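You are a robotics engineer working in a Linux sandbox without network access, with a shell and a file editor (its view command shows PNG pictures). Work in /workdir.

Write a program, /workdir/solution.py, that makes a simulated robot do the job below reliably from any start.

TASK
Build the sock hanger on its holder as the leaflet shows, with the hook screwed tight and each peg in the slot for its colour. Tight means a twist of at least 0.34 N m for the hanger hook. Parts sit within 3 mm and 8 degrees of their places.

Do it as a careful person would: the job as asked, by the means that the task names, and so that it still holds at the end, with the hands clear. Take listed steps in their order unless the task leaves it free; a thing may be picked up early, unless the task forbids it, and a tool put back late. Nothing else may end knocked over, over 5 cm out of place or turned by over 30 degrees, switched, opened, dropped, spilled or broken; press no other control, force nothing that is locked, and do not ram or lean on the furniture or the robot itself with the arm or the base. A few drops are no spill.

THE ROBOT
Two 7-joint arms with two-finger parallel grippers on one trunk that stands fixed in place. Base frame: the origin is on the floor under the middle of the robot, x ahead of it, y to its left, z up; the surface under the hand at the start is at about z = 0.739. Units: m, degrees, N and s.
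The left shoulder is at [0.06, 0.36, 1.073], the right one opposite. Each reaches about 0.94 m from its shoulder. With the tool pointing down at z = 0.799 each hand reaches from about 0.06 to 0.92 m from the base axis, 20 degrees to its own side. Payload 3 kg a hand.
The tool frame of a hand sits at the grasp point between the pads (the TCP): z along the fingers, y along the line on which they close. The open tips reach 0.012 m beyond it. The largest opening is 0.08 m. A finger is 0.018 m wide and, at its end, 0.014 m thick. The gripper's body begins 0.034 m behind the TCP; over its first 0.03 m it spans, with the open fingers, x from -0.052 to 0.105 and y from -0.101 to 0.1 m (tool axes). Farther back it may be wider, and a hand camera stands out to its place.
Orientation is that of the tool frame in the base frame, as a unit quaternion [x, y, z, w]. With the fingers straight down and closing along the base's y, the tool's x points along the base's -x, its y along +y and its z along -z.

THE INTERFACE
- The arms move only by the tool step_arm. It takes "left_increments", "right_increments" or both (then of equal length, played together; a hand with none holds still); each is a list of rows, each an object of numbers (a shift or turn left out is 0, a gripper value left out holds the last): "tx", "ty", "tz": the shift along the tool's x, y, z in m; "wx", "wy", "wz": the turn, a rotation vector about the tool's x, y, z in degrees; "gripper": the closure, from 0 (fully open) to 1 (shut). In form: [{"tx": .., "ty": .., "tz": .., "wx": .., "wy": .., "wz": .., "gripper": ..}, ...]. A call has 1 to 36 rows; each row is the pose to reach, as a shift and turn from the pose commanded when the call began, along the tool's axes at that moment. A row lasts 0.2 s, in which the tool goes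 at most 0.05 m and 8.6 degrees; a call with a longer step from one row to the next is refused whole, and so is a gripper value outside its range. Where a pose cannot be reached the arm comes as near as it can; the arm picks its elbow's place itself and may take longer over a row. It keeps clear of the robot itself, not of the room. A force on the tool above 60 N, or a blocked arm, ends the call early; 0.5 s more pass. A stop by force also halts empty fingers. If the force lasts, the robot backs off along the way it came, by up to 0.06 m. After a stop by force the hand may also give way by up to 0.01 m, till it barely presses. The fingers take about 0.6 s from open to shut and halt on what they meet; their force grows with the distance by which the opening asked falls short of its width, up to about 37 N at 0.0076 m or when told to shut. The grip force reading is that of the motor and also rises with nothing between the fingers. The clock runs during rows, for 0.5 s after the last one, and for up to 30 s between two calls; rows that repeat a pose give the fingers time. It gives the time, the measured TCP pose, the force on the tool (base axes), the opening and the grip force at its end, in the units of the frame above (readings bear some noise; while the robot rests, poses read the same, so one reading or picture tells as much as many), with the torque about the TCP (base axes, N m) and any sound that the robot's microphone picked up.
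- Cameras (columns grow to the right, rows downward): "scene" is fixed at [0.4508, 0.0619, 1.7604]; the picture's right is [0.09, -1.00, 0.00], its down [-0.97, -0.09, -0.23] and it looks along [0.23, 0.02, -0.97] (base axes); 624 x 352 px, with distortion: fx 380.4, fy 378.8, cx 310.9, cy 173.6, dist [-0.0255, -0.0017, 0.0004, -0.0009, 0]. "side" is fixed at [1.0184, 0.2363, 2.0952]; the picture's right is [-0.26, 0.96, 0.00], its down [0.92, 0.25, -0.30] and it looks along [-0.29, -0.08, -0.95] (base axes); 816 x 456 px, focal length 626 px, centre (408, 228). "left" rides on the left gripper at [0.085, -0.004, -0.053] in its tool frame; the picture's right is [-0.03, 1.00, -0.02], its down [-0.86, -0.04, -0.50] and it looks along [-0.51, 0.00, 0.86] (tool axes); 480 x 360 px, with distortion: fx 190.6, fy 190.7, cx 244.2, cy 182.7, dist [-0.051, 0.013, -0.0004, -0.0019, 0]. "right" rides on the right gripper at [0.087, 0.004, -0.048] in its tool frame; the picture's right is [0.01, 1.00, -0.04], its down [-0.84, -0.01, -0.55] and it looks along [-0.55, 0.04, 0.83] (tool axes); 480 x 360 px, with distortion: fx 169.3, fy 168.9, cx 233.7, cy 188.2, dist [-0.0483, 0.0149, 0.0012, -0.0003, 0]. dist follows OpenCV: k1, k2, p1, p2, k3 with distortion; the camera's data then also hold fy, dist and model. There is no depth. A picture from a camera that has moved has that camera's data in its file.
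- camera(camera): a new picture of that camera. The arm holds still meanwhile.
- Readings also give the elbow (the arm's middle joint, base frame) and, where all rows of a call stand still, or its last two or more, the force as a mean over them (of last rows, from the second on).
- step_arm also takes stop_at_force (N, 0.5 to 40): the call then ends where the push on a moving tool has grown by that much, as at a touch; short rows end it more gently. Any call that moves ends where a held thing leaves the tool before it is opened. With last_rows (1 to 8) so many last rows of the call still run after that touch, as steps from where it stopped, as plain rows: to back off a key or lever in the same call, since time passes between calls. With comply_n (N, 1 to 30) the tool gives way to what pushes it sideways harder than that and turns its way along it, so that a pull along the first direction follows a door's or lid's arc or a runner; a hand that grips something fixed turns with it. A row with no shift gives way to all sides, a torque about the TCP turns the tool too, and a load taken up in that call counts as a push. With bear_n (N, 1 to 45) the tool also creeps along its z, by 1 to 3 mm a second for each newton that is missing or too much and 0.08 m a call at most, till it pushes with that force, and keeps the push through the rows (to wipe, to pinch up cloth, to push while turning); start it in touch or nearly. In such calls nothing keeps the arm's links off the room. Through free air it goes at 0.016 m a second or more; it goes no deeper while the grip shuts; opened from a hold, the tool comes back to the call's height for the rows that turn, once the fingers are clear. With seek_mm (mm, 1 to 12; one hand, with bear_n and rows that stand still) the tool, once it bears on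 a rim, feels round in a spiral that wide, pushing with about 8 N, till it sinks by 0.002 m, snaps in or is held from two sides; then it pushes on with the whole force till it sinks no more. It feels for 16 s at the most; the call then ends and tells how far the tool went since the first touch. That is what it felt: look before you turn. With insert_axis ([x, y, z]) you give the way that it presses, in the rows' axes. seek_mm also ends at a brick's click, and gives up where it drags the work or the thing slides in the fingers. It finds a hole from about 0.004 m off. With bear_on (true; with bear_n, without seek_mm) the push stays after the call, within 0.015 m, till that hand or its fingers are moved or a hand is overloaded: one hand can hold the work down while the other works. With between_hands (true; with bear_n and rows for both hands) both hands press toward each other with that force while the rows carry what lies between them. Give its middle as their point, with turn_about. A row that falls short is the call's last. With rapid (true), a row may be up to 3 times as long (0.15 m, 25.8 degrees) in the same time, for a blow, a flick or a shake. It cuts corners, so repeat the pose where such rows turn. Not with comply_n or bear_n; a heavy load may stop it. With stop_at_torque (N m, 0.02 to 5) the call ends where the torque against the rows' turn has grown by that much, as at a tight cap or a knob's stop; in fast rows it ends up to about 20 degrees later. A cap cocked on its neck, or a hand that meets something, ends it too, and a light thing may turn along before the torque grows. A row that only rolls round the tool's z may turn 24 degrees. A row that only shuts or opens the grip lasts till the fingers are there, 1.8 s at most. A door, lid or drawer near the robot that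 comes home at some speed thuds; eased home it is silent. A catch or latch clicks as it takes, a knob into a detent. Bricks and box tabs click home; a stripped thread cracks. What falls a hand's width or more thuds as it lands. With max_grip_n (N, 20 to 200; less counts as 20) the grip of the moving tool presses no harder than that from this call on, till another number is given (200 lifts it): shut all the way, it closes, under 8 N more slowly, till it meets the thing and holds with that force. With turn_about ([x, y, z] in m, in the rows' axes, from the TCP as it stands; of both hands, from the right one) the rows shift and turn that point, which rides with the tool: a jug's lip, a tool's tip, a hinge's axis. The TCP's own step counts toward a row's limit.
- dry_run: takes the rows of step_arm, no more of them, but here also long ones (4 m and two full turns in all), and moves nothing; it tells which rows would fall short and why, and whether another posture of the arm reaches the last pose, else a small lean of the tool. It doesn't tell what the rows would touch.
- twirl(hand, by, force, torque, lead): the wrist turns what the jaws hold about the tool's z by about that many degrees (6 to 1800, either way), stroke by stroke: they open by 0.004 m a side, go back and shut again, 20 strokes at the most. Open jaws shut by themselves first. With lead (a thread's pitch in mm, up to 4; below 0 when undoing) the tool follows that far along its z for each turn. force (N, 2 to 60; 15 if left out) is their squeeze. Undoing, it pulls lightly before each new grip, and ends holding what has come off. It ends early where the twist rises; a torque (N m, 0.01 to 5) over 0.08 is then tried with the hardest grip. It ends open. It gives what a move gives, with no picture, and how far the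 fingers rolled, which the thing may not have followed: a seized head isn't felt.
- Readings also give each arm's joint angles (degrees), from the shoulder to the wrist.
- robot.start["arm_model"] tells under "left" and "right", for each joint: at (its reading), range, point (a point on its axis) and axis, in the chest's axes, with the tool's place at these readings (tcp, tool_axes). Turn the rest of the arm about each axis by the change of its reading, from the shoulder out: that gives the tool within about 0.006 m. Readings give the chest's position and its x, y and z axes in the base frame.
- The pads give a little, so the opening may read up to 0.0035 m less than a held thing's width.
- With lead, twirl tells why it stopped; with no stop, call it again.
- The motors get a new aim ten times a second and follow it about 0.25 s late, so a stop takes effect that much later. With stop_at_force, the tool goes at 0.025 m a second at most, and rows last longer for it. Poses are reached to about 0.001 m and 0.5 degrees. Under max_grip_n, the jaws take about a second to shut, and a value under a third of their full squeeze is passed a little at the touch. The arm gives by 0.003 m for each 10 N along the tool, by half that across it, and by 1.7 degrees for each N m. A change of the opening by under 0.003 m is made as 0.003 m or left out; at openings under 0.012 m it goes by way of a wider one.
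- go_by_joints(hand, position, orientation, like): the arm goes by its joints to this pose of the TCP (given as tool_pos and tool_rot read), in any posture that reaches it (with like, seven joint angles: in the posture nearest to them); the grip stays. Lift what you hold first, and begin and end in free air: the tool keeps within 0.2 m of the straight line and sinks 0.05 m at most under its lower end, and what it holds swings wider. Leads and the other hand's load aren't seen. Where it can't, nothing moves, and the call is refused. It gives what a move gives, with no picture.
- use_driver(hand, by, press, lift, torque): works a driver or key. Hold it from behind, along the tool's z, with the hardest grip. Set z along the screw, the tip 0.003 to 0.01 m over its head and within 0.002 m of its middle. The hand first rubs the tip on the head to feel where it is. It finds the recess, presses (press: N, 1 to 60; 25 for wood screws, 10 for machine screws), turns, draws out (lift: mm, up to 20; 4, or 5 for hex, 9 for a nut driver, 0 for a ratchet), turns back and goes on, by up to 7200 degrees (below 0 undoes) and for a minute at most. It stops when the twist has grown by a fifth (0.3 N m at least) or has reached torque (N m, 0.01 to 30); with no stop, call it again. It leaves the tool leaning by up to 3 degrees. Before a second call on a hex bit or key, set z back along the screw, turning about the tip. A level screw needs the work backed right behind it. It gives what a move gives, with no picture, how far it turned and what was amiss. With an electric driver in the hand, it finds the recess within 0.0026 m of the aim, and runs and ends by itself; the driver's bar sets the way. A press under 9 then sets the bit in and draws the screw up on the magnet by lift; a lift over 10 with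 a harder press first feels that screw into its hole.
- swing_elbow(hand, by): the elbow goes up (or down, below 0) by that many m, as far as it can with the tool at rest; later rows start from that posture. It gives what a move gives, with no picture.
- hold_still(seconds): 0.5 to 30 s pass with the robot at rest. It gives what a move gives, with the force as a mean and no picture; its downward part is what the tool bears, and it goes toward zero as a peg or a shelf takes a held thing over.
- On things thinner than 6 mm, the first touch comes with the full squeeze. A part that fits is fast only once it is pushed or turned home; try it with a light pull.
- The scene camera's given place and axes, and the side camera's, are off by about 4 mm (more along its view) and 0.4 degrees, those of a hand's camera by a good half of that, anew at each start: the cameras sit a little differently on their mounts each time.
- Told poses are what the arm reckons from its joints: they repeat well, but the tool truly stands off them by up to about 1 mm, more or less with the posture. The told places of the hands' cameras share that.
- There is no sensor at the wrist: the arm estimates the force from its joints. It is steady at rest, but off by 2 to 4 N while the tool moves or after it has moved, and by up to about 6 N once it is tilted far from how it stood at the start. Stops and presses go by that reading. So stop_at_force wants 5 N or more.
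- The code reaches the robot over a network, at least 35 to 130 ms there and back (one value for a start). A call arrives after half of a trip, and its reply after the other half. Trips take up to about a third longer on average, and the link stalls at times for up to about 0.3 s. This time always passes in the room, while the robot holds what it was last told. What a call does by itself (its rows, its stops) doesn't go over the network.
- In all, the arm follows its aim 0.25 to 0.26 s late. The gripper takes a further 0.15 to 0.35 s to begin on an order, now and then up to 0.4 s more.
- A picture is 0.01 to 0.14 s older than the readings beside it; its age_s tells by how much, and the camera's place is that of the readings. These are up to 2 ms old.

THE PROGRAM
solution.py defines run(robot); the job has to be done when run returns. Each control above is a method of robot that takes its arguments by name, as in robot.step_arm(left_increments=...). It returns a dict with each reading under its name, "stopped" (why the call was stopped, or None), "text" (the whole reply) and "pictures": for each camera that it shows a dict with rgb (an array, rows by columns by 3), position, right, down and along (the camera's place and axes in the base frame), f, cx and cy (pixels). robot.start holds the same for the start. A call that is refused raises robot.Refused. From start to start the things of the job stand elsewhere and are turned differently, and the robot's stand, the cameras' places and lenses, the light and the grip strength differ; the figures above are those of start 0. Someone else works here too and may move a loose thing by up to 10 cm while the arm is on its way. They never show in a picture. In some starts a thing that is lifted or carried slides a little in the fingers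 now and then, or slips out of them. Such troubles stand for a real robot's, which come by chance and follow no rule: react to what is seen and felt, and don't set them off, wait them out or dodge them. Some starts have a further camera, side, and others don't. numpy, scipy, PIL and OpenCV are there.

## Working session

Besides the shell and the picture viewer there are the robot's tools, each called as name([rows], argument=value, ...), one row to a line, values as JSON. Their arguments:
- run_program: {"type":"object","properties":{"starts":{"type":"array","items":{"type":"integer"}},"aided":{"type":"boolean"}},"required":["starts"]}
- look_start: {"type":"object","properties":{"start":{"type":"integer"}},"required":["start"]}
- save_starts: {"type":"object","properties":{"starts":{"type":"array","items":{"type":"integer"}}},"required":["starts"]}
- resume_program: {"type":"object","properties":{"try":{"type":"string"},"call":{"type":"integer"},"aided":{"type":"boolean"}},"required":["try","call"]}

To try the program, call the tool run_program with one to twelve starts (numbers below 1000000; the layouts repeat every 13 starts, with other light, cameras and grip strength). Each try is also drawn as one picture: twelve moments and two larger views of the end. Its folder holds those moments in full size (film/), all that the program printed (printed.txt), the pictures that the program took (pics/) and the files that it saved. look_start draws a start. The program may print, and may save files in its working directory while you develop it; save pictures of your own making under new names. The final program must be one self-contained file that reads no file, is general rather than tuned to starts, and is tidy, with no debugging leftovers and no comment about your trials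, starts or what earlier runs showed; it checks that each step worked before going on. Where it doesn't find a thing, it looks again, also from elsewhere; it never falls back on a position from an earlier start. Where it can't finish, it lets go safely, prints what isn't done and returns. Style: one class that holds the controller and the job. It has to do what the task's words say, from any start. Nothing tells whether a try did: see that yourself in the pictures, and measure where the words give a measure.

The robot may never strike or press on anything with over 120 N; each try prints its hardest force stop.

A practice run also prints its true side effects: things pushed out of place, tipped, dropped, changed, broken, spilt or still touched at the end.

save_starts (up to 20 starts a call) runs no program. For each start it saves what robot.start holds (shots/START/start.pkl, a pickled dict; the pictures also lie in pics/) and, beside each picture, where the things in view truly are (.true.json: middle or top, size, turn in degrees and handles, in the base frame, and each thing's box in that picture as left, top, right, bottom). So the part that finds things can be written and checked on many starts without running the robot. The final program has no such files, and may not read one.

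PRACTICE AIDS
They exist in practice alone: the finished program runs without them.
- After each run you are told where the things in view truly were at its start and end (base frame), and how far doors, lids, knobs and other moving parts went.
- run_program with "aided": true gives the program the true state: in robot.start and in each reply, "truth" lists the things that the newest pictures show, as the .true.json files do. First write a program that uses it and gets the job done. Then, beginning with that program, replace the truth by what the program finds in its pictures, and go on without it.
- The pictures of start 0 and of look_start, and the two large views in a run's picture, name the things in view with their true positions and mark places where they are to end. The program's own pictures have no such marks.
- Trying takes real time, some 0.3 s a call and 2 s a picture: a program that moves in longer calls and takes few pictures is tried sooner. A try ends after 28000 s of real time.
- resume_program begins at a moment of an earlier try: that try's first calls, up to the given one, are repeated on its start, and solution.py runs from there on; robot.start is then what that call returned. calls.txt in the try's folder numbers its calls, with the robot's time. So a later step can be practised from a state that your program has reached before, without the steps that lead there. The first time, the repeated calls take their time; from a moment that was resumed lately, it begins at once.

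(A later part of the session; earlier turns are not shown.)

```bash
cd /workdir && cat src/p6*.py
```

```text
# ------------------------------------------------------------------------------ the job

class HangerBuilder:
    """Drives the arms and builds the hanger."""

    def __init__(self, robot):
        self.robot = robot
        self.reading = robot.start
        self.mounts = {hand: np.eye(4) for hand in HANDS}
        self.balances = {hand: np.ones(3) for hand in HANDS}
        self.table, self.scale = TABLE_HEIGHT, 1.0
        self.holder = self.leaflet = self.ground = None
        self.parts, self.seats, self.failed_moves = [], [], []
        self.load, self.free_hands, self.dead_ends = None, HANDS, 0
        self.aims = {hand: self.tool(hand) for hand in HANDS}

    # Moving

    def tool(self, hand):
        pose = shift(self.reading[hand + "_tool_pos"])
        pose[:3, :3] = Rotation.from_quat(self.reading[hand + "_tool_rot"]).as_matrix()
        return pose

    def opening(self, hand):
        return self.reading[hand + "_grip_width"]

    def play(self, hand, poses, opening=None, **options):
        """Runs the tool through the poses; tells whether nothing stopped it.

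        The commanded pose is kept track of; only plain moves, which bear on nothing, correct it by the reading.
        """
        for first in range(0, len(poses), 20):
            some = poses[first:first + 20]
            rows = rows_for(self.aims[hand], some)
            if opening is not None:
                rows = [{**row, "gripper": float(np.clip(1 - opening / FULL_OPENING, 0, 1))} for row in rows]
            self.reading = self.robot.step_arm(**{hand + "_increments": rows}, **options)
            if self.load and self.load.hand == hand:
                self.load.part.pose = self.tool(hand) @ self.load.in_tool
            followed = "stop_at_force" in options or "bear_n" not in options and self.arrived(hand, some[-1])
            if self.reading["stopped"] or not followed:
                self.aims[hand] = self.tool(hand)
                return False
            self.aims[hand] = blend(some[-1], self.tool(hand), 0 if options else 0.3)
        return True

    def go(self, hand, target, step=0.04, **options):
        return self.play(hand, route(hand, self.aims[hand], target, step), **options)

    def grip(self, hand, opening):
        return self.play(hand, [self.aims[hand]], opening)

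    def hover(self, hand, pose, height):
        """A pose at least that far over another, where the hand may open wide."""
        heights = self.surroundings()[-1]
        return shift(max(height, lift_needed(hand, pose[None], FULL_OPENING, heights)[0] + 5 * MM) * Z) @ pose

    def height_over(self, hand, target):
        return self.tool(hand)[2, 3] - target[2, 3]

    def push(self, hand):
        return self.reading[hand + "_ft_force"][2]

    def press(self, hand, target, force=0.0):
        """Lowers the tool until it touches, then pushes if a force is given; tells whether it reached the target."""
        free = self.height_over(hand, target) < 4 * MM or self.go(hand, shift(4 * MM * Z) @ target, 5 * MM, stop_at_force=7)
        for _ in range(3):
            if free and self.height_over(hand, target) > MM:
                deeper = shift(-(self.height_over(hand, target) + 6 * MM) * Z) @ self.aims[hand]
                free = self.go(hand, deeper, 2 * MM, stop_at_force=7)
        self.bear_down(hand, target, force)
        return self.height_over(hand, target) < 2.5 * MM

    def bear_down(self, hand, target, force):
        """Builds a push up in short strokes, and keeps it straight although the loaded arm gives outward.

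        At the target, a held part only gets somewhat more than it took on the way. Tells whether it met a firm stop.
        """
        inward, needed = unit((posture(hand, target).shoulder - target[:3, 3]) * (1, 1, 0)), 0
        for _ in range(24):
            height, push = self.height_over(hand, target), self.push(hand)
            needed = push if height > 2 * MM or self.load is None else needed
            stroke = min(5 * MM, GIVE_PER_NEWTON * (min(force, needed + 17) - push), height + 3 * MM)
            aim = shift(((self.aims[hand] - target)[2, 3] - stroke) * Z + GIVE_PER_NEWTON / 3 * (push + 3) * inward) @ target
            if stroke < 1.5 * MM or not self.go(hand, aim, 3 * MM, stop_at_force=25):
                break
        self.relax(hand)
        return push > needed + 8

    def relax(self, hand):
        """Takes the push off a tool that bears on something, and leaves it where it is."""
        if self.push(hand) > 5:
            self.go(hand, shift(-MM * Z) @ self.tool(hand))

    def feel_in(self, hand, width=4):
        """Feels round for the hole on whose rim the load bears."""
        down = -self.aims[hand][2, :3]
        self.play(hand, [self.aims[hand]] * 3, bear_n=10, seek_mm=width, insert_axis=down.tolist())
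        self.aims[hand] = shift(-GIVE_PER_NEWTON * self.push(hand) * Z) @ self.tool(hand)
        self.relax(hand)

    def work_in(self, hand, target, force=0.0):
        """Presses the tool down to the target, feeling for the way where it catches; tells whether it got there."""
        if self.press(hand, target, force):
            return True
        if self.load and not self.holding():
            return False
        self.feel_in(hand)
        return self.press(hand, shift((self.tool(hand) - target)[:3, 3] * (1, 1, 0)) @ target, max(force, 15))

    def others(self, *parts):
        return [other for other in self.parts if all(other is not part for part in parts)]

    def surroundings(self, *but):
        return relief(self.others(*but), self.table, self.scale)

    def path_to(self, hand, target):
        """Poses that lead to the target over everything that is in the way."""
        start, load = self.aims[hand], self.load if self.load and self.load.hand == hand else None
        heights = self.surroundings(load and load.part)[-1]
        line = np.array([start] + route(hand, start, target, 0.015))
        lifts = np.max([lift_needed(hand, line, opening, heights) for opening in (0.01, 0.045, FULL_OPENING)], 0)
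        if load:
            points = np.vstack([apply(turn(Y, droop) @ load.in_tool, self.scale * part_points(load.part.kind))
                                for droop in (0, -DROOP, DROOP)])
            lifts = np.maximum(lifts, depth_in(heights, placed(line, points)).max(1))
        level = (line[:, 2, 3] + lifts).max() + 0.025 if len(line) > 3 else 0
        corners = [start] + [shift(max(level - pose[2, 3], 0) * Z) @ pose for pose in (start, target)] + [target]
        legs = [route(hand, a, b) + [b] for a, b in zip(corners, corners[1:]) if not np.allclose(a, b)]
        return sum(legs, [])[:-1] or [target]

    def arrived(self, hand, target):
        distance, angle = gap(self.tool(hand), target)
        return distance < 5 * MM and angle < 3

    def is_parked(self, hand):
        return np.linalg.norm(self.tool(hand)[:3, 3] - PARKED * (1, SIDES[hand], 1)) < 0.03

    def park(self, hand):
        if not self.is_parked(hand):
            self.play(hand, self.path_to(hand, pointing_down(PARKED * (1, SIDES[hand], 1))))

    def straighten(self, hand):
        """Gives an arm its plain posture again if its elbow has wandered far to the side."""
        if abs(self.reading[hand + "_joint angles"][2]) > 55:
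            self.park(hand)
            pose = dict(position=list(self.reading[hand + "_tool_pos"]), orientation=list(self.reading[hand + "_tool_rot"]))
            with suppress(self.robot.Refused):
                self.reading = self.robot.go_by_joints(hand=hand, like=PARKED_JOINTS, **pose)
                self.aims[hand] = self.tool(hand)

    def travel(self, hand, target, opening=None):
        """Takes a hand to a pose in free air, with the other hand out of the way; an empty one feels its way down."""
        self.park(HANDS[hand == "left"])
        if self.load is None:
            self.straighten(hand)
        descent = 0 if self.load else max(self.table + CLEAR_HEIGHT - target[2, 3], 0)
        over = shift(descent * Z) @ target
        if not self.play(hand, self.path_to(hand, over), opening) and not self.reading["stopped"]:
            self.play(hand, self.path_to(hand, over), opening)
        if descent and self.arrived(hand, over):
            self.go(hand, target, 5 * MM, stop_at_force=12)
        return self.arrived(hand, target)

    # Looking

    def look(self, hand):
        picture = self.robot.camera(camera=hand)["pictures"][hand]
        return make_view(picture, hand, self.tool(hand), self.opening(hand), self.mounts[hand], self.balances[hand])

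    def look_at(self, point, distance, yaw=0.0, pitch=0.0, hands=None):
        """A picture of a point from about that distance, with the tool turned about so."""
        options = np.array(list(product(range(-40, 41, 20), (-10, 0, 10, 20, 30), (20, 30, 40), (1, 1.25, 1.6, 2, 2.6))))
        tools = np.array([pointing_down(point, yaw + more, lean)
                          @ shift(-CAMERA_IN_TOOL - times * distance * turn(Y, -angle)[:3, 2])
                          for more, lean, angle, times in options])
        prices = np.abs(options - (0, pitch, 30, 1)) @ (1 / 20, 1 / 10, 1 / 20, 6)
        maps, hands = self.surroundings(), hands or self.free_hands
        costs = np.array([prices + pose_costs(hand, shift(-0.02 * Z) @ tools, FULL_OPENING, maps)
                          + 2 * self.is_parked(hand) for hand in hands])
        number, best = np.unravel_index(costs.argmin(), costs.shape)
        if np.isfinite(costs.min()):
            self.travel(hands[number], tools[best], FULL_OPENING)
        return self.look(hands[number])

    def overview(self, attempt):
        """Pictures of the whole table, from somewhat other places at each attempt."""
        views = []
        for hand, x, y in OVERVIEW:
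            if hand in self.free_hands:
                place = (x, y, 1.05) + 0.05 * np.sin(2 * attempt) * (X + Y)
                self.travel(hand, pointing_down(place, 0, -10), FULL_OPENING)
                views.append(self.look(hand))
        return views

    def survey(self):
        """Finds the holder, calibrates the hand cameras on it and finds all other things."""
        views = []
        for attempt in range(3):
            views += self.overview(attempt)
            for hand in HANDS:
                self.balances[hand][:] = white_balance([view.rgb for view in views if view.hand == hand])
            if self.holder is None:
                views += self.calibrate(views)
            if self.holder is not None:
                self.parts = [self.holder] + find_racks(views, self.table, self.scale)
                self.leaflet = find_leaflet(views, self.table, self.scale, self.parts)
                pegs = [part for part in self.parts if part.kind == "peg"]
                tops = [colour_at(views, apply(peg.pose, MM * SIZE.head_height * Z)) for peg in pegs]
                if self.leaflet is not None and sum(top is not None for top in tops) == 12:
                    break
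        else:
            raise RuntimeError("the holder, the racks or the leaflet can't be found")
        for peg, colour in zip(pegs, share_out_colours(tops)):
            peg.colour = colour
        self.parts.append(self.leaflet)
        missing = []
        for kinds, colour in ((["hub", "hook"], "teal"), (["arm"] * 4, "white")):
            for part in find_loose(kinds, colour, views, self.table, self.scale, self.parts):
                self.parts.append(part)
                kinds.remove(part.kind)
            missing += [new_part(kind, self.holder.pose, colour) for kind in kinds]
        self.ground = table_top(self.parts, self.holder.pose[:3, 3], self.scale)
        for part in missing:
            self.search(part)

    def calibrate(self, views):
        """Measures the holder, the kit's scale and the cameras' mounts from close by."""
        found = fit_holder(holder_guesses(views), views)
        if found.share < 0.45:
            return []
        pose = found.holder.pose
        leaflet = find_leaflet(views, pose[2, 3], found.scale, [found.holder])
        self.parts = [part for part in (found.holder, leaflet) if part is not None]
        close = [self.look_at(apply(pose, 0.04 * Z), distance, SIDES[hand] * yaw, pitch, [hand]) for hand in HANDS
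                 for distance, yaw, pitch in ((0.21, 45, 0), (0.21, 0, 20), (0.19, -45, 0), (0.21, -120, 0))]
        found = fit_holder([shift(lift * MM * Z) @ pose for lift in (-7, 0, 7)], views + close)
        if found.share > 0.55:
            self.holder, self.scale, self.table = found.holder, found.scale, found.holder.pose[2, 3]
            for hand in HANDS:
                self.mounts[hand][:] = found.mounts[hand]
        return close

    def read_leaflet(self):
        for yaw in (0, 25, -25):
            order = read_plan(self.look_at(apply(self.leaflet.pose, PLAN_VIEW), 0.2, yaw, 15), self.leaflet)
            if order is not None:
                return order
        raise RuntimeError("the leaflet's colours can't be read")

    def lay_out(self, colours):
        """The seats of all parts, grouped in the leaflet's steps."""
        s, size = SIZE, self.scale * MM

        def seat(kind, colour, name, on, place, depth, yaw=0):
            local = turn(Z, yaw) @ shift(size * place)
            return new_place(local, on, size * depth, wants_push=kind == "peg", kind=kind, colour=colour, name=name)

        holder = new_place(self.holder.pose, part=self.holder)
        hub = seat("hub", "teal", "hub", holder, (s.socket_top - s.hub_bottom) * Z, s.hub_bottom)
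        arm_place = (s.hub_hole_at - s.tenon_at) * X + s.arm_seat * Z
        arms = [seat("arm", "white", f"arm {n + 1}", hub, arm_place, s.hub_top - s.arm_seat, 90 * n) for n in range(4)]
        hook_height = s.arm_seat + s.arm_top
        hook = seat("hook", "teal", "hook", hub, hook_height * Z, s.stud_top - hook_height)
        pegs = [[seat("peg", colour, f"{colour} peg of {arm.name}", arm,
                      (s.slot_first + slot * s.slot_pitch) * X + s.arm_top * Z, s.peg_length) for arm in arms]
                for slot, colour in enumerate(colours)]
        return [[hub], arms, [hook], *pegs]

    def with_pegs(self, part):
        """A part together with the pegs that hang in it."""
        return [part] + [peg for peg in self.parts if peg.carrier is part]

    def refit(self, body, views, freedom, guesses=None, pivot=None):
        """Fits parts anew from guessed poses of the first one; tells whether the pictures show them."""
        trials = [[new_part(part.kind, guess @ inverse(body[0].pose) @ part.pose) for part in body]
                  for guess in guesses or [body[0].pose]]
        results = [fit(trial, views, self.scale, freedom, (6, 4, 3, 2, 2), self.others(*body),
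                       None if pivot is None else shift(apply(trial[0].pose, pivot))) for trial in trials]
        shares = [result.share * (result.count >= 12) for result in results]
        if max(shares) > 0.55:
            for part, found in zip(body, trials[np.argmax(shares)]):
< truncated lines 283-583 >
..."""
        maps = self.surroundings(move.part)
        stops = self.stations(move.part, maps)
        tools = np.reshape([pose_of(place) @ way @ inverse(self.load.in_tool) for place, way in stops], (-1, 4, 4))
        costs = pose_costs(move.hand, shift(3 * MM * Z) @ tools, move.opening, maps)
        while self.holding() and np.isfinite(costs).any():
            best = costs.argmin()
            move.place, move.way = stops[best]
            if self.deliver(move):
                return True
            costs[np.linalg.norm((tools - tools[best])[:, :3, 3], axis=1) < 0.04] = np.inf
        return False

    def let_go(self, move):
        self.load = None
        if self.opening(move.hand) < move.opening - 2 * MM:
            self.grip(move.hand, max(move.opening, self.opening(move.hand) + 8 * MM))
        self.go(move.hand, self.hover(move.hand, self.aims[move.hand], 0.045), 0.015)

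    def twist(self, hand):
        return self.reading[hand + "_wrist_torque"][2]

    def tighten(self, hand, tools, idle_twist):
        """Turns the held hook through poses a degree apart, a few at a time; tells whether the twist rose to tight."""
        while tools and self.holding():
            twists = []
            while not twists or len(twists) < 3 and np.mean(twists) > TIGHT_TWIST:
                self.go(hand, tools[0], stop_at_torque=2 * TIGHT_TWIST)
                twists.append(self.twist(hand) - idle_twist)
            if np.mean(twists) > TIGHT_TWIST:
                return True
            tools = tools[1 if twists[0] > TIGHT_TWIST / 3 else 4:]
        return False

    def screw(self, move):
        """Runs the hook down the stud in half turns, letting go of its ring to go back; tells whether it is tight."""
        hand, hook, seat, idle_twists = move.hand, move.part, pose_of(move.place), [self.twist(move.hand)]
        pose = shift([*seat[:2, 3], hook.pose[2, 3]]) @ turn(Z, heading(hook.pose[:3, 0]))
        grip, caught = inverse(pose) @ self.aims[hand], False
        for stroke in range(22):
            by = max(SIDES[hand] * posture(hand, pose @ grip).roll + 100, 10)
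            turns = [pose @ turn(Z, -angle) @ shift(-self.scale * THREAD_LEAD * angle / 360 * Z) for angle in range(int(by))]
            tools = [shift(-MM * Z) @ turned @ grip for turned in turns]
            if caught or (turns[-1] - seat)[2, 3] < 2 * MM:
                if self.tighten(hand, tools, np.median(idle_twists)):
                    return True
                caught = False
            else:
                caught = not self.play(hand, tools[::8], stop_at_torque=0.5)
                idle_twists += [] if caught else [self.twist(hand)]
            pose = shift(turns[-1][:3, 3]) @ turn(Z, heading(hook.pose[:3, 0]))
            grip = max((move.grip, move.grip @ turn(Z, 180)), key=lambda g: SIDES[hand] * posture(hand, pose @ g).roll)
            load, self.load, hook.pose = self.load, None, pose
            self.grip(hand, 0.06)
            self.go(hand, pose @ grip)
            if stroke % 3 == 1 and self.refit([hook], [self.look(hand)], (0.3, 0.3, 3, 0, 0, 5)):
                pose = shift([*pose[:2, 3], hook.pose[2, 3]]) @ turn(Z, heading(pose[:3, 0]))
            if not self.go(hand, pose @ grip):
                break
            self.grip(hand, 0.0)
            self.load, load.in_tool = load, inverse(grip)
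            if not self.holding():
                break
        return False

    def height_in_place(self, part, place, view):
        """How far over its place a picture shows the part, or None if it isn't there."""
        self.follow(place.on, [view])
        wanted = pose_of(place)
        if part.kind == "hook":
            wanted = shift(wanted[:3, 3]) @ turn(Z, heading(part.pose[:3, 0]))
        guesses = [shift(z * Z) @ wanted for z in np.arange(0, place.depth if part.kind == "peg" else MM, 4 * MM)]
        freedom = {"arm": (2, 2, 2, 0.3, 0.3, 3), "peg": (0.2, 0.2, 2, 0, 0, 0)}.get(part.kind, (0.2, 0.2, 2, 0, 0, 3))
        if not (self.refit([part], [view], freedom, guesses) and self.shows_colour(part, [view]) and is_upright(part)):
            return None
        return part.pose[2, 3] - wanted[2, 3]

    def push_home(self, peg, place):
        """Presses on the middle of a peg's head with the tips of the shut fingers."""
        top = apply(pose_of(place), self.scale * MM * SIZE.head_height * Z)
        tools = np.array([pointing_down(top, yaw, pitch) @ shift(-TIP_EDGE * (np.sign(pitch), 1, 1))
                          for yaw, pitch in product(range(0, 360, 10), (0, -15, 15))])
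        maps = self.surroundings(peg)
        costs = np.array([pose_costs(hand, tools, 0.0, maps) + self.is_parked(hand) for hand in HANDS])
        number, best = np.unravel_index(costs.argmin(), costs.shape)
        hand, target, place.wants_push = HANDS[number], tools[best], False
        above = self.hover(hand, target, place.depth + 0.012)
        if np.isfinite(costs.min()) and self.travel(hand, above, 0.0):
            self.work_in(hand, target, PUSH_FIT_FORCE)
            place.wants_push = abs(self.height_over(hand, target)) > 4.5 * MM
            self.go(hand, above, 0.015)

    def sits(self, part, place, view):
        """Tells whether the part is in its place, looking again if in doubt; a peg that may stand proud is pushed home."""
        for yaw in (0, 60, -60, None):
            height = self.height_in_place(part, place, view)
            allowed = 2.5 * MM if part.kind != "peg" else 1.3 * MM if yaw == 0 else 2 * MM
            if height is not None and abs(height) < allowed and not place.wants_push:
                part.pose = levelled(shift(-height * Z) @ part.pose)
                return True
            if yaw is None:
                return False
            if place.on.part.kind == "arm" and (height is not None or yaw and self.follow(place.on, [view])):
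                self.push_home(part, place)
            view = self.look_at(pose_of(place)[:3, 3], 0.16, yaw)

    def carry_out(self, move):
        """Takes a part to its place, and sees that it is there or else where it went; tells whether all went to plan."""
        hand, part = move.hand, move.part
        picked = self.pick(move)
        if not picked:
            self.failed_moves += [move] if picked is False else []
            return False
        done = part.kind == "hook" and move.place.on is not None and gap(part.pose, pose_of(move.place))[0] < 0.016
        if not done:
            self.lift_out(move)
            done = self.deliver(move)
        if not done and self.grip(hand, 0.0) and self.holding():
            self.failed_moves.append(move)
            done = self.put_aside(move)
        place = move.place
        if done and part.kind == "hook" and place.on is not None:
            done = self.screw(move)
        self.let_go(move)
        if done and place.on is None and not move.rough:
            part.pose = pose_of(place)
        elif done and place.on is not None and self.sits(part, place, self.look(hand)):
            place.part = part
            part.carrier = place.on.part if part.kind == "peg" else None
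        else:
            self.search(part)
            return False
        return True

    def inspect(self):
        """Sees that the hub and the arms are still in their seats, and looks for those that aren't."""
        hub, doubtful = self.seats[0], [seat for seat in self.seats[:5] if seat.part is not None]
        for yaw in (0, 50, -50) if doubtful else ():
            view = self.look_at(apply(self.holder.pose, 0.08 * Z), 0.22, yaw, -10)
            self.follow(hub.on, [view])
            shown = [seat for seat in doubtful if self.follow(seat, [view])]
            doubtful = [seat for seat in doubtful if not any(seat is other or seat is hub for other in shown)]
            if not doubtful:
                return
        if self.seats[5].part is not None:
            raise RuntimeError("the hanger has come off its holder")
        lost = [seat.part for seat in doubtful]
        self.parts = self.others(*lost)
        for seat, part in zip(doubtful, lost):
            seat.part = None
            self.search(part)

    def square_up(self):
        """Lines the hub and the arms up with the holder; they all have some play. Tells whether they are square."""
        hub, *arms = self.seats[:5]
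        extras = np.zeros(len(arms))
        for attempt in range(13):
            turns = np.array([heading((inverse(pose_of(hub) @ arm.local) @ arm.part.pose)[:3, 0]) for arm in arms])
            hub_turn = heading((inverse(pose_of(hub)) @ hub.part.pose)[:3, 0])
            error = max(np.abs(turns).max(), np.abs(turns - hub_turn).max() / 2.7)
            if attempt == 12 or error < 0.8 + 0.03 * attempt:
                return error < 1.5
            worst = np.abs(turns - hub_turn / 3).argmax()
            side = np.sign(hub_turn / 3 - turns[worst])
            self.swing(arms[worst], side * SOCKET_PLAY + extras[worst])
            extras[worst] += 0.7 * side
            self.inspect()

    def swing(self, seat, beyond):
        """Leads an arm by a peg beyond its line and back onto it; clamped, it turns in the hub only at the hub's stop."""
        centre, grips, moves = pose_of(seat.on), firm_grips("peg", self.scale), []
        motions = [centre @ turn(Z, angle) @ seat.local @ inverse(seat.part.pose) for angle in (beyond, 0)]
        for peg in self.with_pegs(seat.part)[1:]:
            costs = holding_costs([peg.pose] + [motion @ peg.pose for motion in motions], grips, self.surroundings(peg)).max(0)
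            costs += [[self.is_parked(hand) - 200 * gap(peg.pose, centre)[0]] for hand in HANDS]
            moves.append(cheapest_move(peg, grips, [(seat, np.eye(4))], costs[None]))
        move = min(moves, key=lambda move: move.cost)
        if np.isinf(move.cost):
            return
        target = shift(2 * MM * Z) @ move.part.pose @ move.grip
        for motion in motions if self.seize(move, target) else ():
            self.go(move.hand, motion @ target, 2 * MM, stop_at_force=20)
        self.let_go(move)

    def seize(self, move, target):
        """Shuts the fingers on a part of the hanger; tells whether they hold it."""
        hand = move.hand
        if self.travel(hand, self.hover(hand, target, 0.05), move.opening) and self.reach_for(hand, target, move.opening):
            self.grip(hand, 0.0)
        return abs(self.opening(hand) - move.width) < 4 * MM

    @contextmanager
    def held_aside(self, hanger, lift):
        """Takes the seized hanger off its holder for a while, then seats it again and makes sure that the hook is tight."""
        hand, seated = lift.hand, self.aims[lift.hand]
        above = shift(HANGER_LIFT * Z) @ seated
        self.go(hand, above, 0.012)
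        self.parts, self.free_hands = self.others(*hanger), [other for other in HANDS if other != hand]
        self.park(hand)
        try:
            yield
        finally:
            self.travel(hand, above)
            self.parts, self.free_hands = self.parts + hanger, HANDS
            self.load = Record(move=lift, part=lift.part, hand=hand, in_tool=inverse(lift.grip))
            self.work_in(hand, seated)
            tight = self.holding() and self.screw(lift)
            self.let_go(lift)
        if not (tight and self.sits(lift.part, lift.place, self.look(hand))):
            raise RuntimeError("the hanger isn't back on its holder")

    def fetch(self, peg, seats):
        """Brings out a peg that the hanger hems in while the other hand holds the hanger; tells whether that was tried."""
        def way_aside():
            everything, self.parts = self.parts, self.others(*hanger)
            moves, self.parts = self.plan(peg, seats, aside=True), everything
            return min(moves, key=lambda move: move.cost)

        hanger, place = [seat.part for seat in self.seats if seat.part is not None], self.seats[5]
        move, hook, where = way_aside(), place.part, peg.pose
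        if np.isinf(move.cost):
            return False
        grips, ends = firm_grips("hook", self.scale), [(place, inverse(pose_of(place)) @ hook.pose)]
        costs = ending_costs(ends, grips, self.surroundings(hook)) + fitting_costs("hook", ends, grips)
        costs[:, HANDS.index(move.hand)] = np.inf
        lift = cheapest_move(hook, grips, ends, costs)
        if np.isinf(lift.cost):
            return False
        if not self.seize(lift, hook.pose @ lift.grip):
            self.let_go(lift)
            return False
        with self.held_aside(hanger, lift):
            for _ in range(4):
                self.carry_out(move)
                if gap(peg.pose, where)[0] > 0.08 or np.isinf((move := way_aside()).cost):
                    break
        return True

    # The job

    def advance(self, step):
        """Makes one move toward filling the seats of a step of the leaflet."""
        kind, colour, empty = step[0].kind, step[0].colour, [seat for seat in step if seat.part is None]
        move = self.next_move(empty)
        if move is None:
            loose = self.loose_parts(kind, colour)
            doubtful = loose[0] if len(loose) >= len(empty) else new_part(kind, self.holder.pose, colour)
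            self.dead_ends += 1
            hemmed_in = kind == "peg" and len(loose) >= len(empty)
            if self.dead_ends > MOST_DEAD_ENDS or not (hemmed_in and self.fetch(doubtful, empty) or self.search(doubtful)):
                raise RuntimeError(f"no {colour} {kind} can be brought to its seat")
        elif not self.carry_out(move) or all(seat.part is not None for seat in step):
            self.inspect()

    def build(self):
        self.survey()
        steps = self.lay_out(self.read_leaflet())
        self.seats = sum(steps, [])
        for _ in range(MOST_MOVES):
            open_steps = [step for step in steps if any(seat.part is None for seat in step)]
            if not open_steps:
                break
            self.advance(open_steps[0])
        else:
            raise RuntimeError("too many moves went wrong")
        if not self.square_up():
            raise RuntimeError("the arms don't line up with the holder")

    def work(self):
        """Builds the hanger as far as that can be done, and ends with the hands empty and clear."""
        try:
            self.build()
        except (RuntimeError, self.robot.Refused) as trouble:
            empty = ", ".join(seat.name for seat in self.seats if seat.part is None) if self.seats else "all"
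            print(f"The hanger isn't finished: {trouble}. Parts not in place: {empty or 'none'}.")
            if self.load is not None:
                move = self.load.move
                if gap(move.part.pose, pose_of(move.place))[0] > move.place.depth + 3 * MM:
                    self.put_aside(move)
                self.let_go(move)
        for hand in HANDS:
            self.park(hand)


def run(robot):
    HangerBuilder(robot).work()
```

```bash
cd /workdir && sed -n 280,590p src/p6*.py
```

```text
        shares = [result.share * (result.count >= 12) for result in results]
        if max(shares) > 0.55:
            for part, found in zip(body, trials[np.argmax(shares)]):
                part.pose = found.pose
        return max(shares) > 0.55

    def follow(self, place, views):
        """Measures anew a part that sits in its place, within the play that it has there."""
        part, tenon = place.part, self.scale * MM * SIZE.tenon_at * X
        if part.kind == "rack":
            return self.refit(self.with_pegs(part), views, (2, 2, 0, 0, 0, 1.5))
        if part.kind != "arm":
            turns = [pose_of(place) @ turn(Z, angle) for angle in (0, -2, 2)]
            return self.refit([part], views, (0.5, 0.5, 0, 0, 0, 1.5), turns)
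        swings = [pose_of(place) @ shift(tenon) @ turn(Z, angle) @ shift(-tenon) for angle in range(-9, 10, 3)]
        return self.refit(self.with_pegs(part), views, (1.5, 1.5, 0, 0, 0, 2), [part.pose] + swings, tenon)

    def shows_colour(self, part, views):
        if part.kind == "peg" and part.pose[2, 2] > 0.9:
            rgb = colour_at(views, apply(part.pose, MM * SIZE.head_height * Z))
            return rgb is not None and nearest_colour(rgb) == part.colour
        matches = [evidence(view, part.colour, self.table, self.scale, self.others(part)) for view in views]
        score, area = silhouette_score(part, views, matches, self.scale)
        return score > 0.2 * area

    def confirm(self, part, views):
        """Tells whether a loose part still is about where it was, and measures it anew."""
        if part.carrier is not None:
            shown = self.refit(self.with_pegs(part.carrier), views, (3, 3, 0, 0, 0, 2))
        else:
            lean = 0 if is_upright(part) else 1
            guesses = look_alikes(part) if abs(part.pose[2, 2]) > 0.7 else None
            shown = self.refit([part], views, (4, 4, lean / 5, lean, lean, 4), guesses)
        in_shade = part.kind == "arm" and abs(part.pose[2, 0]) > 0.9
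        return shown and (in_shade or self.shows_colour(part, views))

    def search(self, part):
        """Looks for a part that isn't where it was thought to be: first around there, then all over the table."""
        near, tried = np.r_[part.pose[:2, 3], self.table], []
        self.parts, part.carrier = self.others(part), None
        views = [self.look_at(near, 0.3, yaw) for yaw in (-70, 70)]
        for attempt in range(3):
            views += self.overview(attempt - 1) if attempt else []
            ground = cv2.dilate(self.ground, np.ones((61 + 70 * attempt,) * 2))
            lying = find_loose([part.kind], part.colour, views, self.table, self.scale, self.parts)
            places = [middle_of(found, self.scale) for found in lying]
            places += colour_spots(part.colour, views, near, ground, self.scale, self.parts)
            for place in [place for place in places if all(np.linalg.norm(place - other) > 0.04 for other in tried)][:3]:
                close = [self.look_at(place, 0.16, yaw) for yaw in (-110, 0, 110)]
                part.pose = find_tumbled(part, close, place, self.table, self.scale, self.parts)
                if part.pose is not None:
                    self.take_note(part, close[-1])
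                    return True
                views += close
                tried += [place] if attempt else []
        return False

    def take_note(self, part, view):
        """Adds a part that was found again; a peg may have dropped into a slot, and its own slot is as good as any."""
        self.parts = [other for other in self.parts if other.kind != "peg" or gap(other.pose, part.pose)[0] > 8 * MM]
        empty = [seat for seat in self.seats if seat.kind == "peg" and seat.part is None]
        for slot in self.rack_slots() + empty if part.kind == "peg" and part.pose[2, 2] > 0.95 else ():
            *aside, height = (inverse(pose_of(slot)) @ part.pose)[:3, 3]
            if np.linalg.norm(aside) < 8 * MM and -5 * MM < height < 50 * MM:
                part.pose, part.carrier = shift(max(height, 0) * Z) @ pose_of(slot), slot.on.part
                self.parts.append(part)
                if slot.colour == part.colour and self.sits(part, slot, view):
                    slot.part = part
                elif slot.colour is not None and height < 15 * MM:
                    raise RuntimeError(f"a {part.colour} peg is stuck halfway in a slot")
                return
        self.parts.append(part)

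    # Planning

    def loose_parts(self, kind, colour=None):
        return [part for part in self.others(*(seat.part for seat in self.seats))
                if part.kind == kind and colour in (None, part.colour)]

    def rack_slots(self):
        """The empty slots of the racks."""
        slots = [new_place(local, new_place(rack.pose, part=rack), self.scale * MM * SIZE.peg_length, colour=None)
                 for rack in self.parts if rack.kind == "rack" for local in rack_places(np.eye(4), self.scale)]
        return [slot for slot in slots if all(gap(pose_of(slot), other.pose)[0] > 0.015 for other in self.parts)]

    def stations(self, part, maps):
        """Places where a part can be put down to be taken anew, each with a way round for it."""
        places = []
        if part.kind != "peg" or part.pose[2, 2] < 0.9:
            spots = map(new_place, free_spots(part, maps, self.ground, self.holder.pose[:3, 3], self.scale))
            places += [(spot, way) for spot in spots for way in ways_down(part, spot.local, self.scale)]
        if part.kind == "peg":
            places += product(self.rack_slots(), ways_in("peg"))
        return places

    def way_out(self, part, others):
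        """The shift that gets a part out from under the others, or None."""
        if part.carrier is not None:
            return 0 * Z
        roofs, walls = (relief([other for other in others if other.kind not in kinds], self.table, self.scale)[0]
                        for kinds in (["holder"], ["hub", "arm", "hook"]))
        return way_free(part, self.scale, roofs, walls, self.holder.pose[:3, 3])

    def taking_costs(self, part, grips, others=None):
        """Costs by hand and grip of taking a part from among the others."""
        others = others or self.others(part)
        way = self.way_out(part, others)
        if way is None:
            return np.full((len(HANDS), len(grips.poses)), np.inf)
        poses = [shift(share * way) @ part.pose for share in np.linspace(0, 1, 5 if way.any() else 1)]
        costs = holding_costs(poses, grips, relief(others, self.table, self.scale)).max(0) + REGRIP_COST * way.any()
        costs[[hand not in self.free_hands for hand in HANDS]] = np.inf
        for failed in self.failed_moves:
            if failed.part is part:
                costs[HANDS.index(failed.hand)] += [3 * (gap(grip, failed.grip)[1] < 8) for grip in grips.poses]
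        return costs

    def plan(self, part, seats, aside=False):
        """For each seat, the part's next move on its cheapest way there.

        With aside, that move ends on a spot that will stay clear of the hanger.
        """
        grips, maps = firm_grips(part.kind, self.scale), self.surroundings(part)
        start = self.taking_costs(part, grips)
        ends = [[(seat, way) for way in ways_in(part.kind)] for seat in seats]
        goals = [ending_costs(ways, grips, maps) + fitting_costs(part.kind, ways, grips) for ways in ends]
        moves = [cheapest_move(part, grips, ways, start + costs + (np.inf if aside else 0)) for ways, costs in zip(ends, goals)]
        if max(move.cost for move in moves) < 2 * REGRIP_COST:
            return moves
        if aside:
            maps = relief(self.others(part) + [stand_in(seat) for seat in self.seats[:5]], self.table, self.scale)
        stops = self.stations(part, maps)
        stop_costs = ending_costs(stops, grips, maps)
        onward = np.array([onward_costs(costs, stops, stop_costs) for costs in goals])[..., None, None]
        moves = [cheapest_move(part, grips, stops, start + stop_costs + rest, move) for move, rest in zip(moves, onward)]
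        if min(move.cost for move in moves) < ROUGH_COST or part.carrier is not None:
            return moves
        grips = rough_grips(part, self.scale, self.surroundings(part)[0])
        best = np.argsort(self.taking_costs(part, grips).min(0))[:60]
        grips = grip_set(*(values[best] for values in vars(grips).values()))
        totals = self.taking_costs(part, grips) + ending_costs(stops, grips, maps) + ROUGH_COST / 2
        totals[[place.on is not None or tilt_between(place.local @ way, part.pose) > 3 for place, way in stops]] = np.inf
        return [cheapest_move(part, grips, stops, totals + rest.clip(0, ROUGH_COST), move) for move, rest in zip(moves, onward)]

    def hemmed_in_by(self, seat):
        """The loose parts that will be hard to take once a seat is filled."""
        def is_hemmed_in(part):
            grips = firm_grips(part.kind, self.scale)
            before, after = (self.taking_costs(part, grips, self.others(part) + more).min() for more in ([], [stand_in(seat)]))
            return after >= before + 5

        return [part for part in self.loose_parts("arm") + self.loose_parts("hook")
                if seat.kind in ("hub", "arm") and gap(part.pose, pose_of(seat))[0] < 0.28 and is_hemmed_in(part)]

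    def make_room(self, stuck):
        """The move that takes a part off again because the hanger hems a loose one in, or None."""
        filled = [seat for seat in self.seats if seat.part is not None]
        on_top = [seat for seat in filled if not any(other.on is seat or other.kind == "hook" for other in filled)]
        for part in stuck if on_top else ():
            rest = self.others(part, *(seat.part for seat in filled))
            grips = rough_grips(part, self.scale, relief(rest, self.table, self.scale)[0])
            now, cleared = (self.taking_costs(part, grips, others).min(initial=np.inf) for others in (None, rest))
            if now > cleared + 5:
                seat = min(on_top, key=lambda seat: gap(seat.part.pose, part.pose)[0])
                seat.part.carrier = seat.on.part
                move = self.plan(seat.part, [seat], aside=True)[0]
                if np.isfinite(move.cost):
                    seat.part = None
                    return move
                seat.part.carrier = None
        return None

    def next_move(self, seats):
        """The move to make for a step's empty seats, with the loose parts shared out among them, or None."""
        wanted = self.loose_parts(seats[0].kind, seats[0].colour)
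        in_the_way = [self.hemmed_in_by(seat) for seat in seats]
        options = [self.plan(part, seats) for part in wanted]
        costs = np.reshape([[min(move.cost, 1000) for move in row] for row in options], (-1, len(seats)))
        if move := self.make_room([part for part, row in zip(wanted, costs) if row.min() == 1000]):
            return move
        allowed = [(i, j) for i, j in np.argwhere(costs < 1000) if all(part is wanted[i] for part in in_the_way[j])]
        shared_out = [pair for pair in zip(*linear_sum_assignment(costs)) if pair in allowed and costs[pair] < ROUGH_COST / 2]
        if allowed:
            i, j = max(shared_out, key=costs.item) if shared_out else min(allowed, key=costs.item)
            return options[i][j]
        moves = [move for part in self.parts if any(part is other for other in sum(in_the_way, [])) for move in
                 self.plan(part, [seat for seat in self.seats if seat.kind == part.kind and seat.part is None], aside=True)]
        moves = [move for move in moves if np.isfinite(move.cost)] or [options[i][j] for i, j in np.argwhere(costs < 1000)]
        return min(moves, key=lambda move: move.cost, default=None)

    # Handling parts

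    def holding(self):
        return self.opening(self.load.hand) > 2.5 * MM

    def reach_for(self, hand, target, opening):
        """Brings the open fingers down round a part; tells whether nothing was in their way."""
        self.grip(hand, opening)
        if self.go(hand, shift(0.04 * Z) @ target, 0.02):
            self.go(hand, target, 5 * MM, stop_at_force=9)
        return gap(self.tool(hand), target)[0] < 3 * MM

    def pick(self, move):
        """Takes the part; gives None if it has to be planned for anew, else whether it is held."""
        hand, part = move.hand, move.part
        above = self.hover(hand, part.pose @ move.grip, 0.06)
        if self.travel(hand, above, FULL_OPENING) and not self.confirm(part, [self.look(hand)]):
            if not self.confirm(part, [self.look_at(middle_of(part, self.scale), 0.2, yaw) for yaw in (-45, 45)]):
                self.search(part)
                return None
            self.travel(hand, above, FULL_OPENING)
        if not self.arrived(hand, above):
            return False
        target, way = part.pose @ move.grip, self.way_out(part, self.others(part))
        cost = pose_costs(hand, target[None], move.opening, self.surroundings(part))[0]
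        if way is None or np.isinf(cost) or gap(above, target)[1] > 20:
            return None
        if self.reach_for(hand, target, move.opening):
            self.grip(hand, 0.0)
            self.load = Record(move=move, part=part, hand=hand, in_tool=inverse(move.grip), way_out=way)
            if self.holding() and (move.rough or abs(self.opening(hand) - move.width) < 3.5 * MM):
                return True
        self.let_go(move)
        return False

    def lift_out(self, move):
        hand, part = move.hand, move.part
        if self.load.way_out.any():
            self.go(hand, shift(DRAG_HEIGHT * Z) @ self.aims[hand], 5 * MM, stop_at_force=6)
            self.go(hand, shift(self.load.way_out) @ self.aims[hand], 5 * MM, stop_at_force=10)
        self.go(hand, shift((0.025 if part.carrier is None else 0.085) * Z) @ self.aims[hand], 0.012)
        part.carrier = None

    def aim(self, move):
        """Brings the load over its place by a picture that shows both; gives the tool's end pose, or None."""
        hand, part, place = move.hand, move.part, move.place
        above = shift((0.03 if place.on is None else place.depth + 8 * MM) * Z)
        target = pose_of(place) @ move.way @ inverse(self.load.in_tool)
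        for _ in range(3):
            if not (self.holding() and self.travel(hand, above @ target) and self.holding()):
                return None
            if place.on is None:
                return target
            view = self.look(hand)
            if part.kind != "peg":
                self.load.in_tool = measure_held(part, view, self.scale, self.others(part))
            self.follow(place.on, [view])
            before, target = target, pose_of(place) @ move.way @ inverse(self.load.in_tool)
            distance, angle = gap(before, target)
            if distance < 4 * MM and angle < 3:
                break
            nearly_in = shift((3 * MM + place.depth / 6) * Z) @ target
            if np.isinf(pose_costs(hand, nearly_in[None], move.opening, self.surroundings(part))[0]):
                return None
        self.play(hand, route(hand, self.aims[hand], above @ target, 5 * MM) + [above @ target])
        return target if self.holding() else None

    def insert_peg(self, move, target):
        """Lowers a peg into a slot, trying a little to each side while it lands on the rim.

        Once in, it stays: drawing it out of the push fit would lift the hanger.
        """
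        hand, slot = move.hand, pose_of(move.place)
        for aside in PROBES:
            tried = shift(slot[:3, :2] @ aside) @ target
            entry, rim = (shift((height - move.way[2, 3]) * Z) @ tried for height in (PUSH_FIT_LENGTH, move.place.depth))
            if aside.any():
                self.play(hand, [shift(6 * MM * Z) @ pose for pose in (self.aims[hand], self.aims[hand], rim, rim)])
            self.go(hand, entry, 5 * MM, stop_at_force=7)
            if self.height_over(hand, rim) < -4 * MM:
                if self.holding():
                    short, in_arm = shift(min(move.way[2, 3], 4 * MM) * Z), move.place.on.part.kind == "arm"
                    firm = self.bear_down(hand, short @ tried, PUSH_FIT_FORCE if in_arm else 15)
                    move.place.wants_push = in_arm and not (firm and self.height_over(hand, tried) < 4 * MM)
                return True
            if not self.holding():
                break
        return False

    def insert(self, move, target):
        """Lowers the load into its place, feeling for the way where it catches; tells whether it went in."""
        hand, place = move.hand, move.place
        if place.on is None:
            self.press(hand, target)
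            return self.holding()
        if move.part.kind == "peg":
            return self.insert_peg(move, target)
        if move.part.kind == "hook":
            target = shift((place.depth - MM) * Z) @ target
        return self.work_in(hand, target) and self.holding()

    def deliver(self, move):
        """Puts the load in its place, aiming anew each time that it misses; tells whether it is in."""
        for _ in range(3):
            target = self.aim(move)
            if target is None:
                return False
            if self.insert(move, target):
                return True
            self.go(move.hand, shift((move.place.depth + 8 * MM) * Z) @ self.aims[move.hand], 0.012)
        return False

    def put_aside(self, move):
        """Changes a move so that it puts the load down to be taken anew, and does so; tells whether it is down."""
        maps = self.surroundings(move.part)
        stops = self.stations(move.part, maps)
        tools = np.reshape([pose_of(place) @ way @ inverse(self.load.in_tool) for place, way in stops], (-1, 4, 4))
        costs = pose_costs(move.hand, shift(3 * MM * Z) @ tools, move.opening, maps)
        while self.holding() and np.isfinite(costs).any():
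            best = costs.argmin()
            move.place, move.way = stops[best]
```

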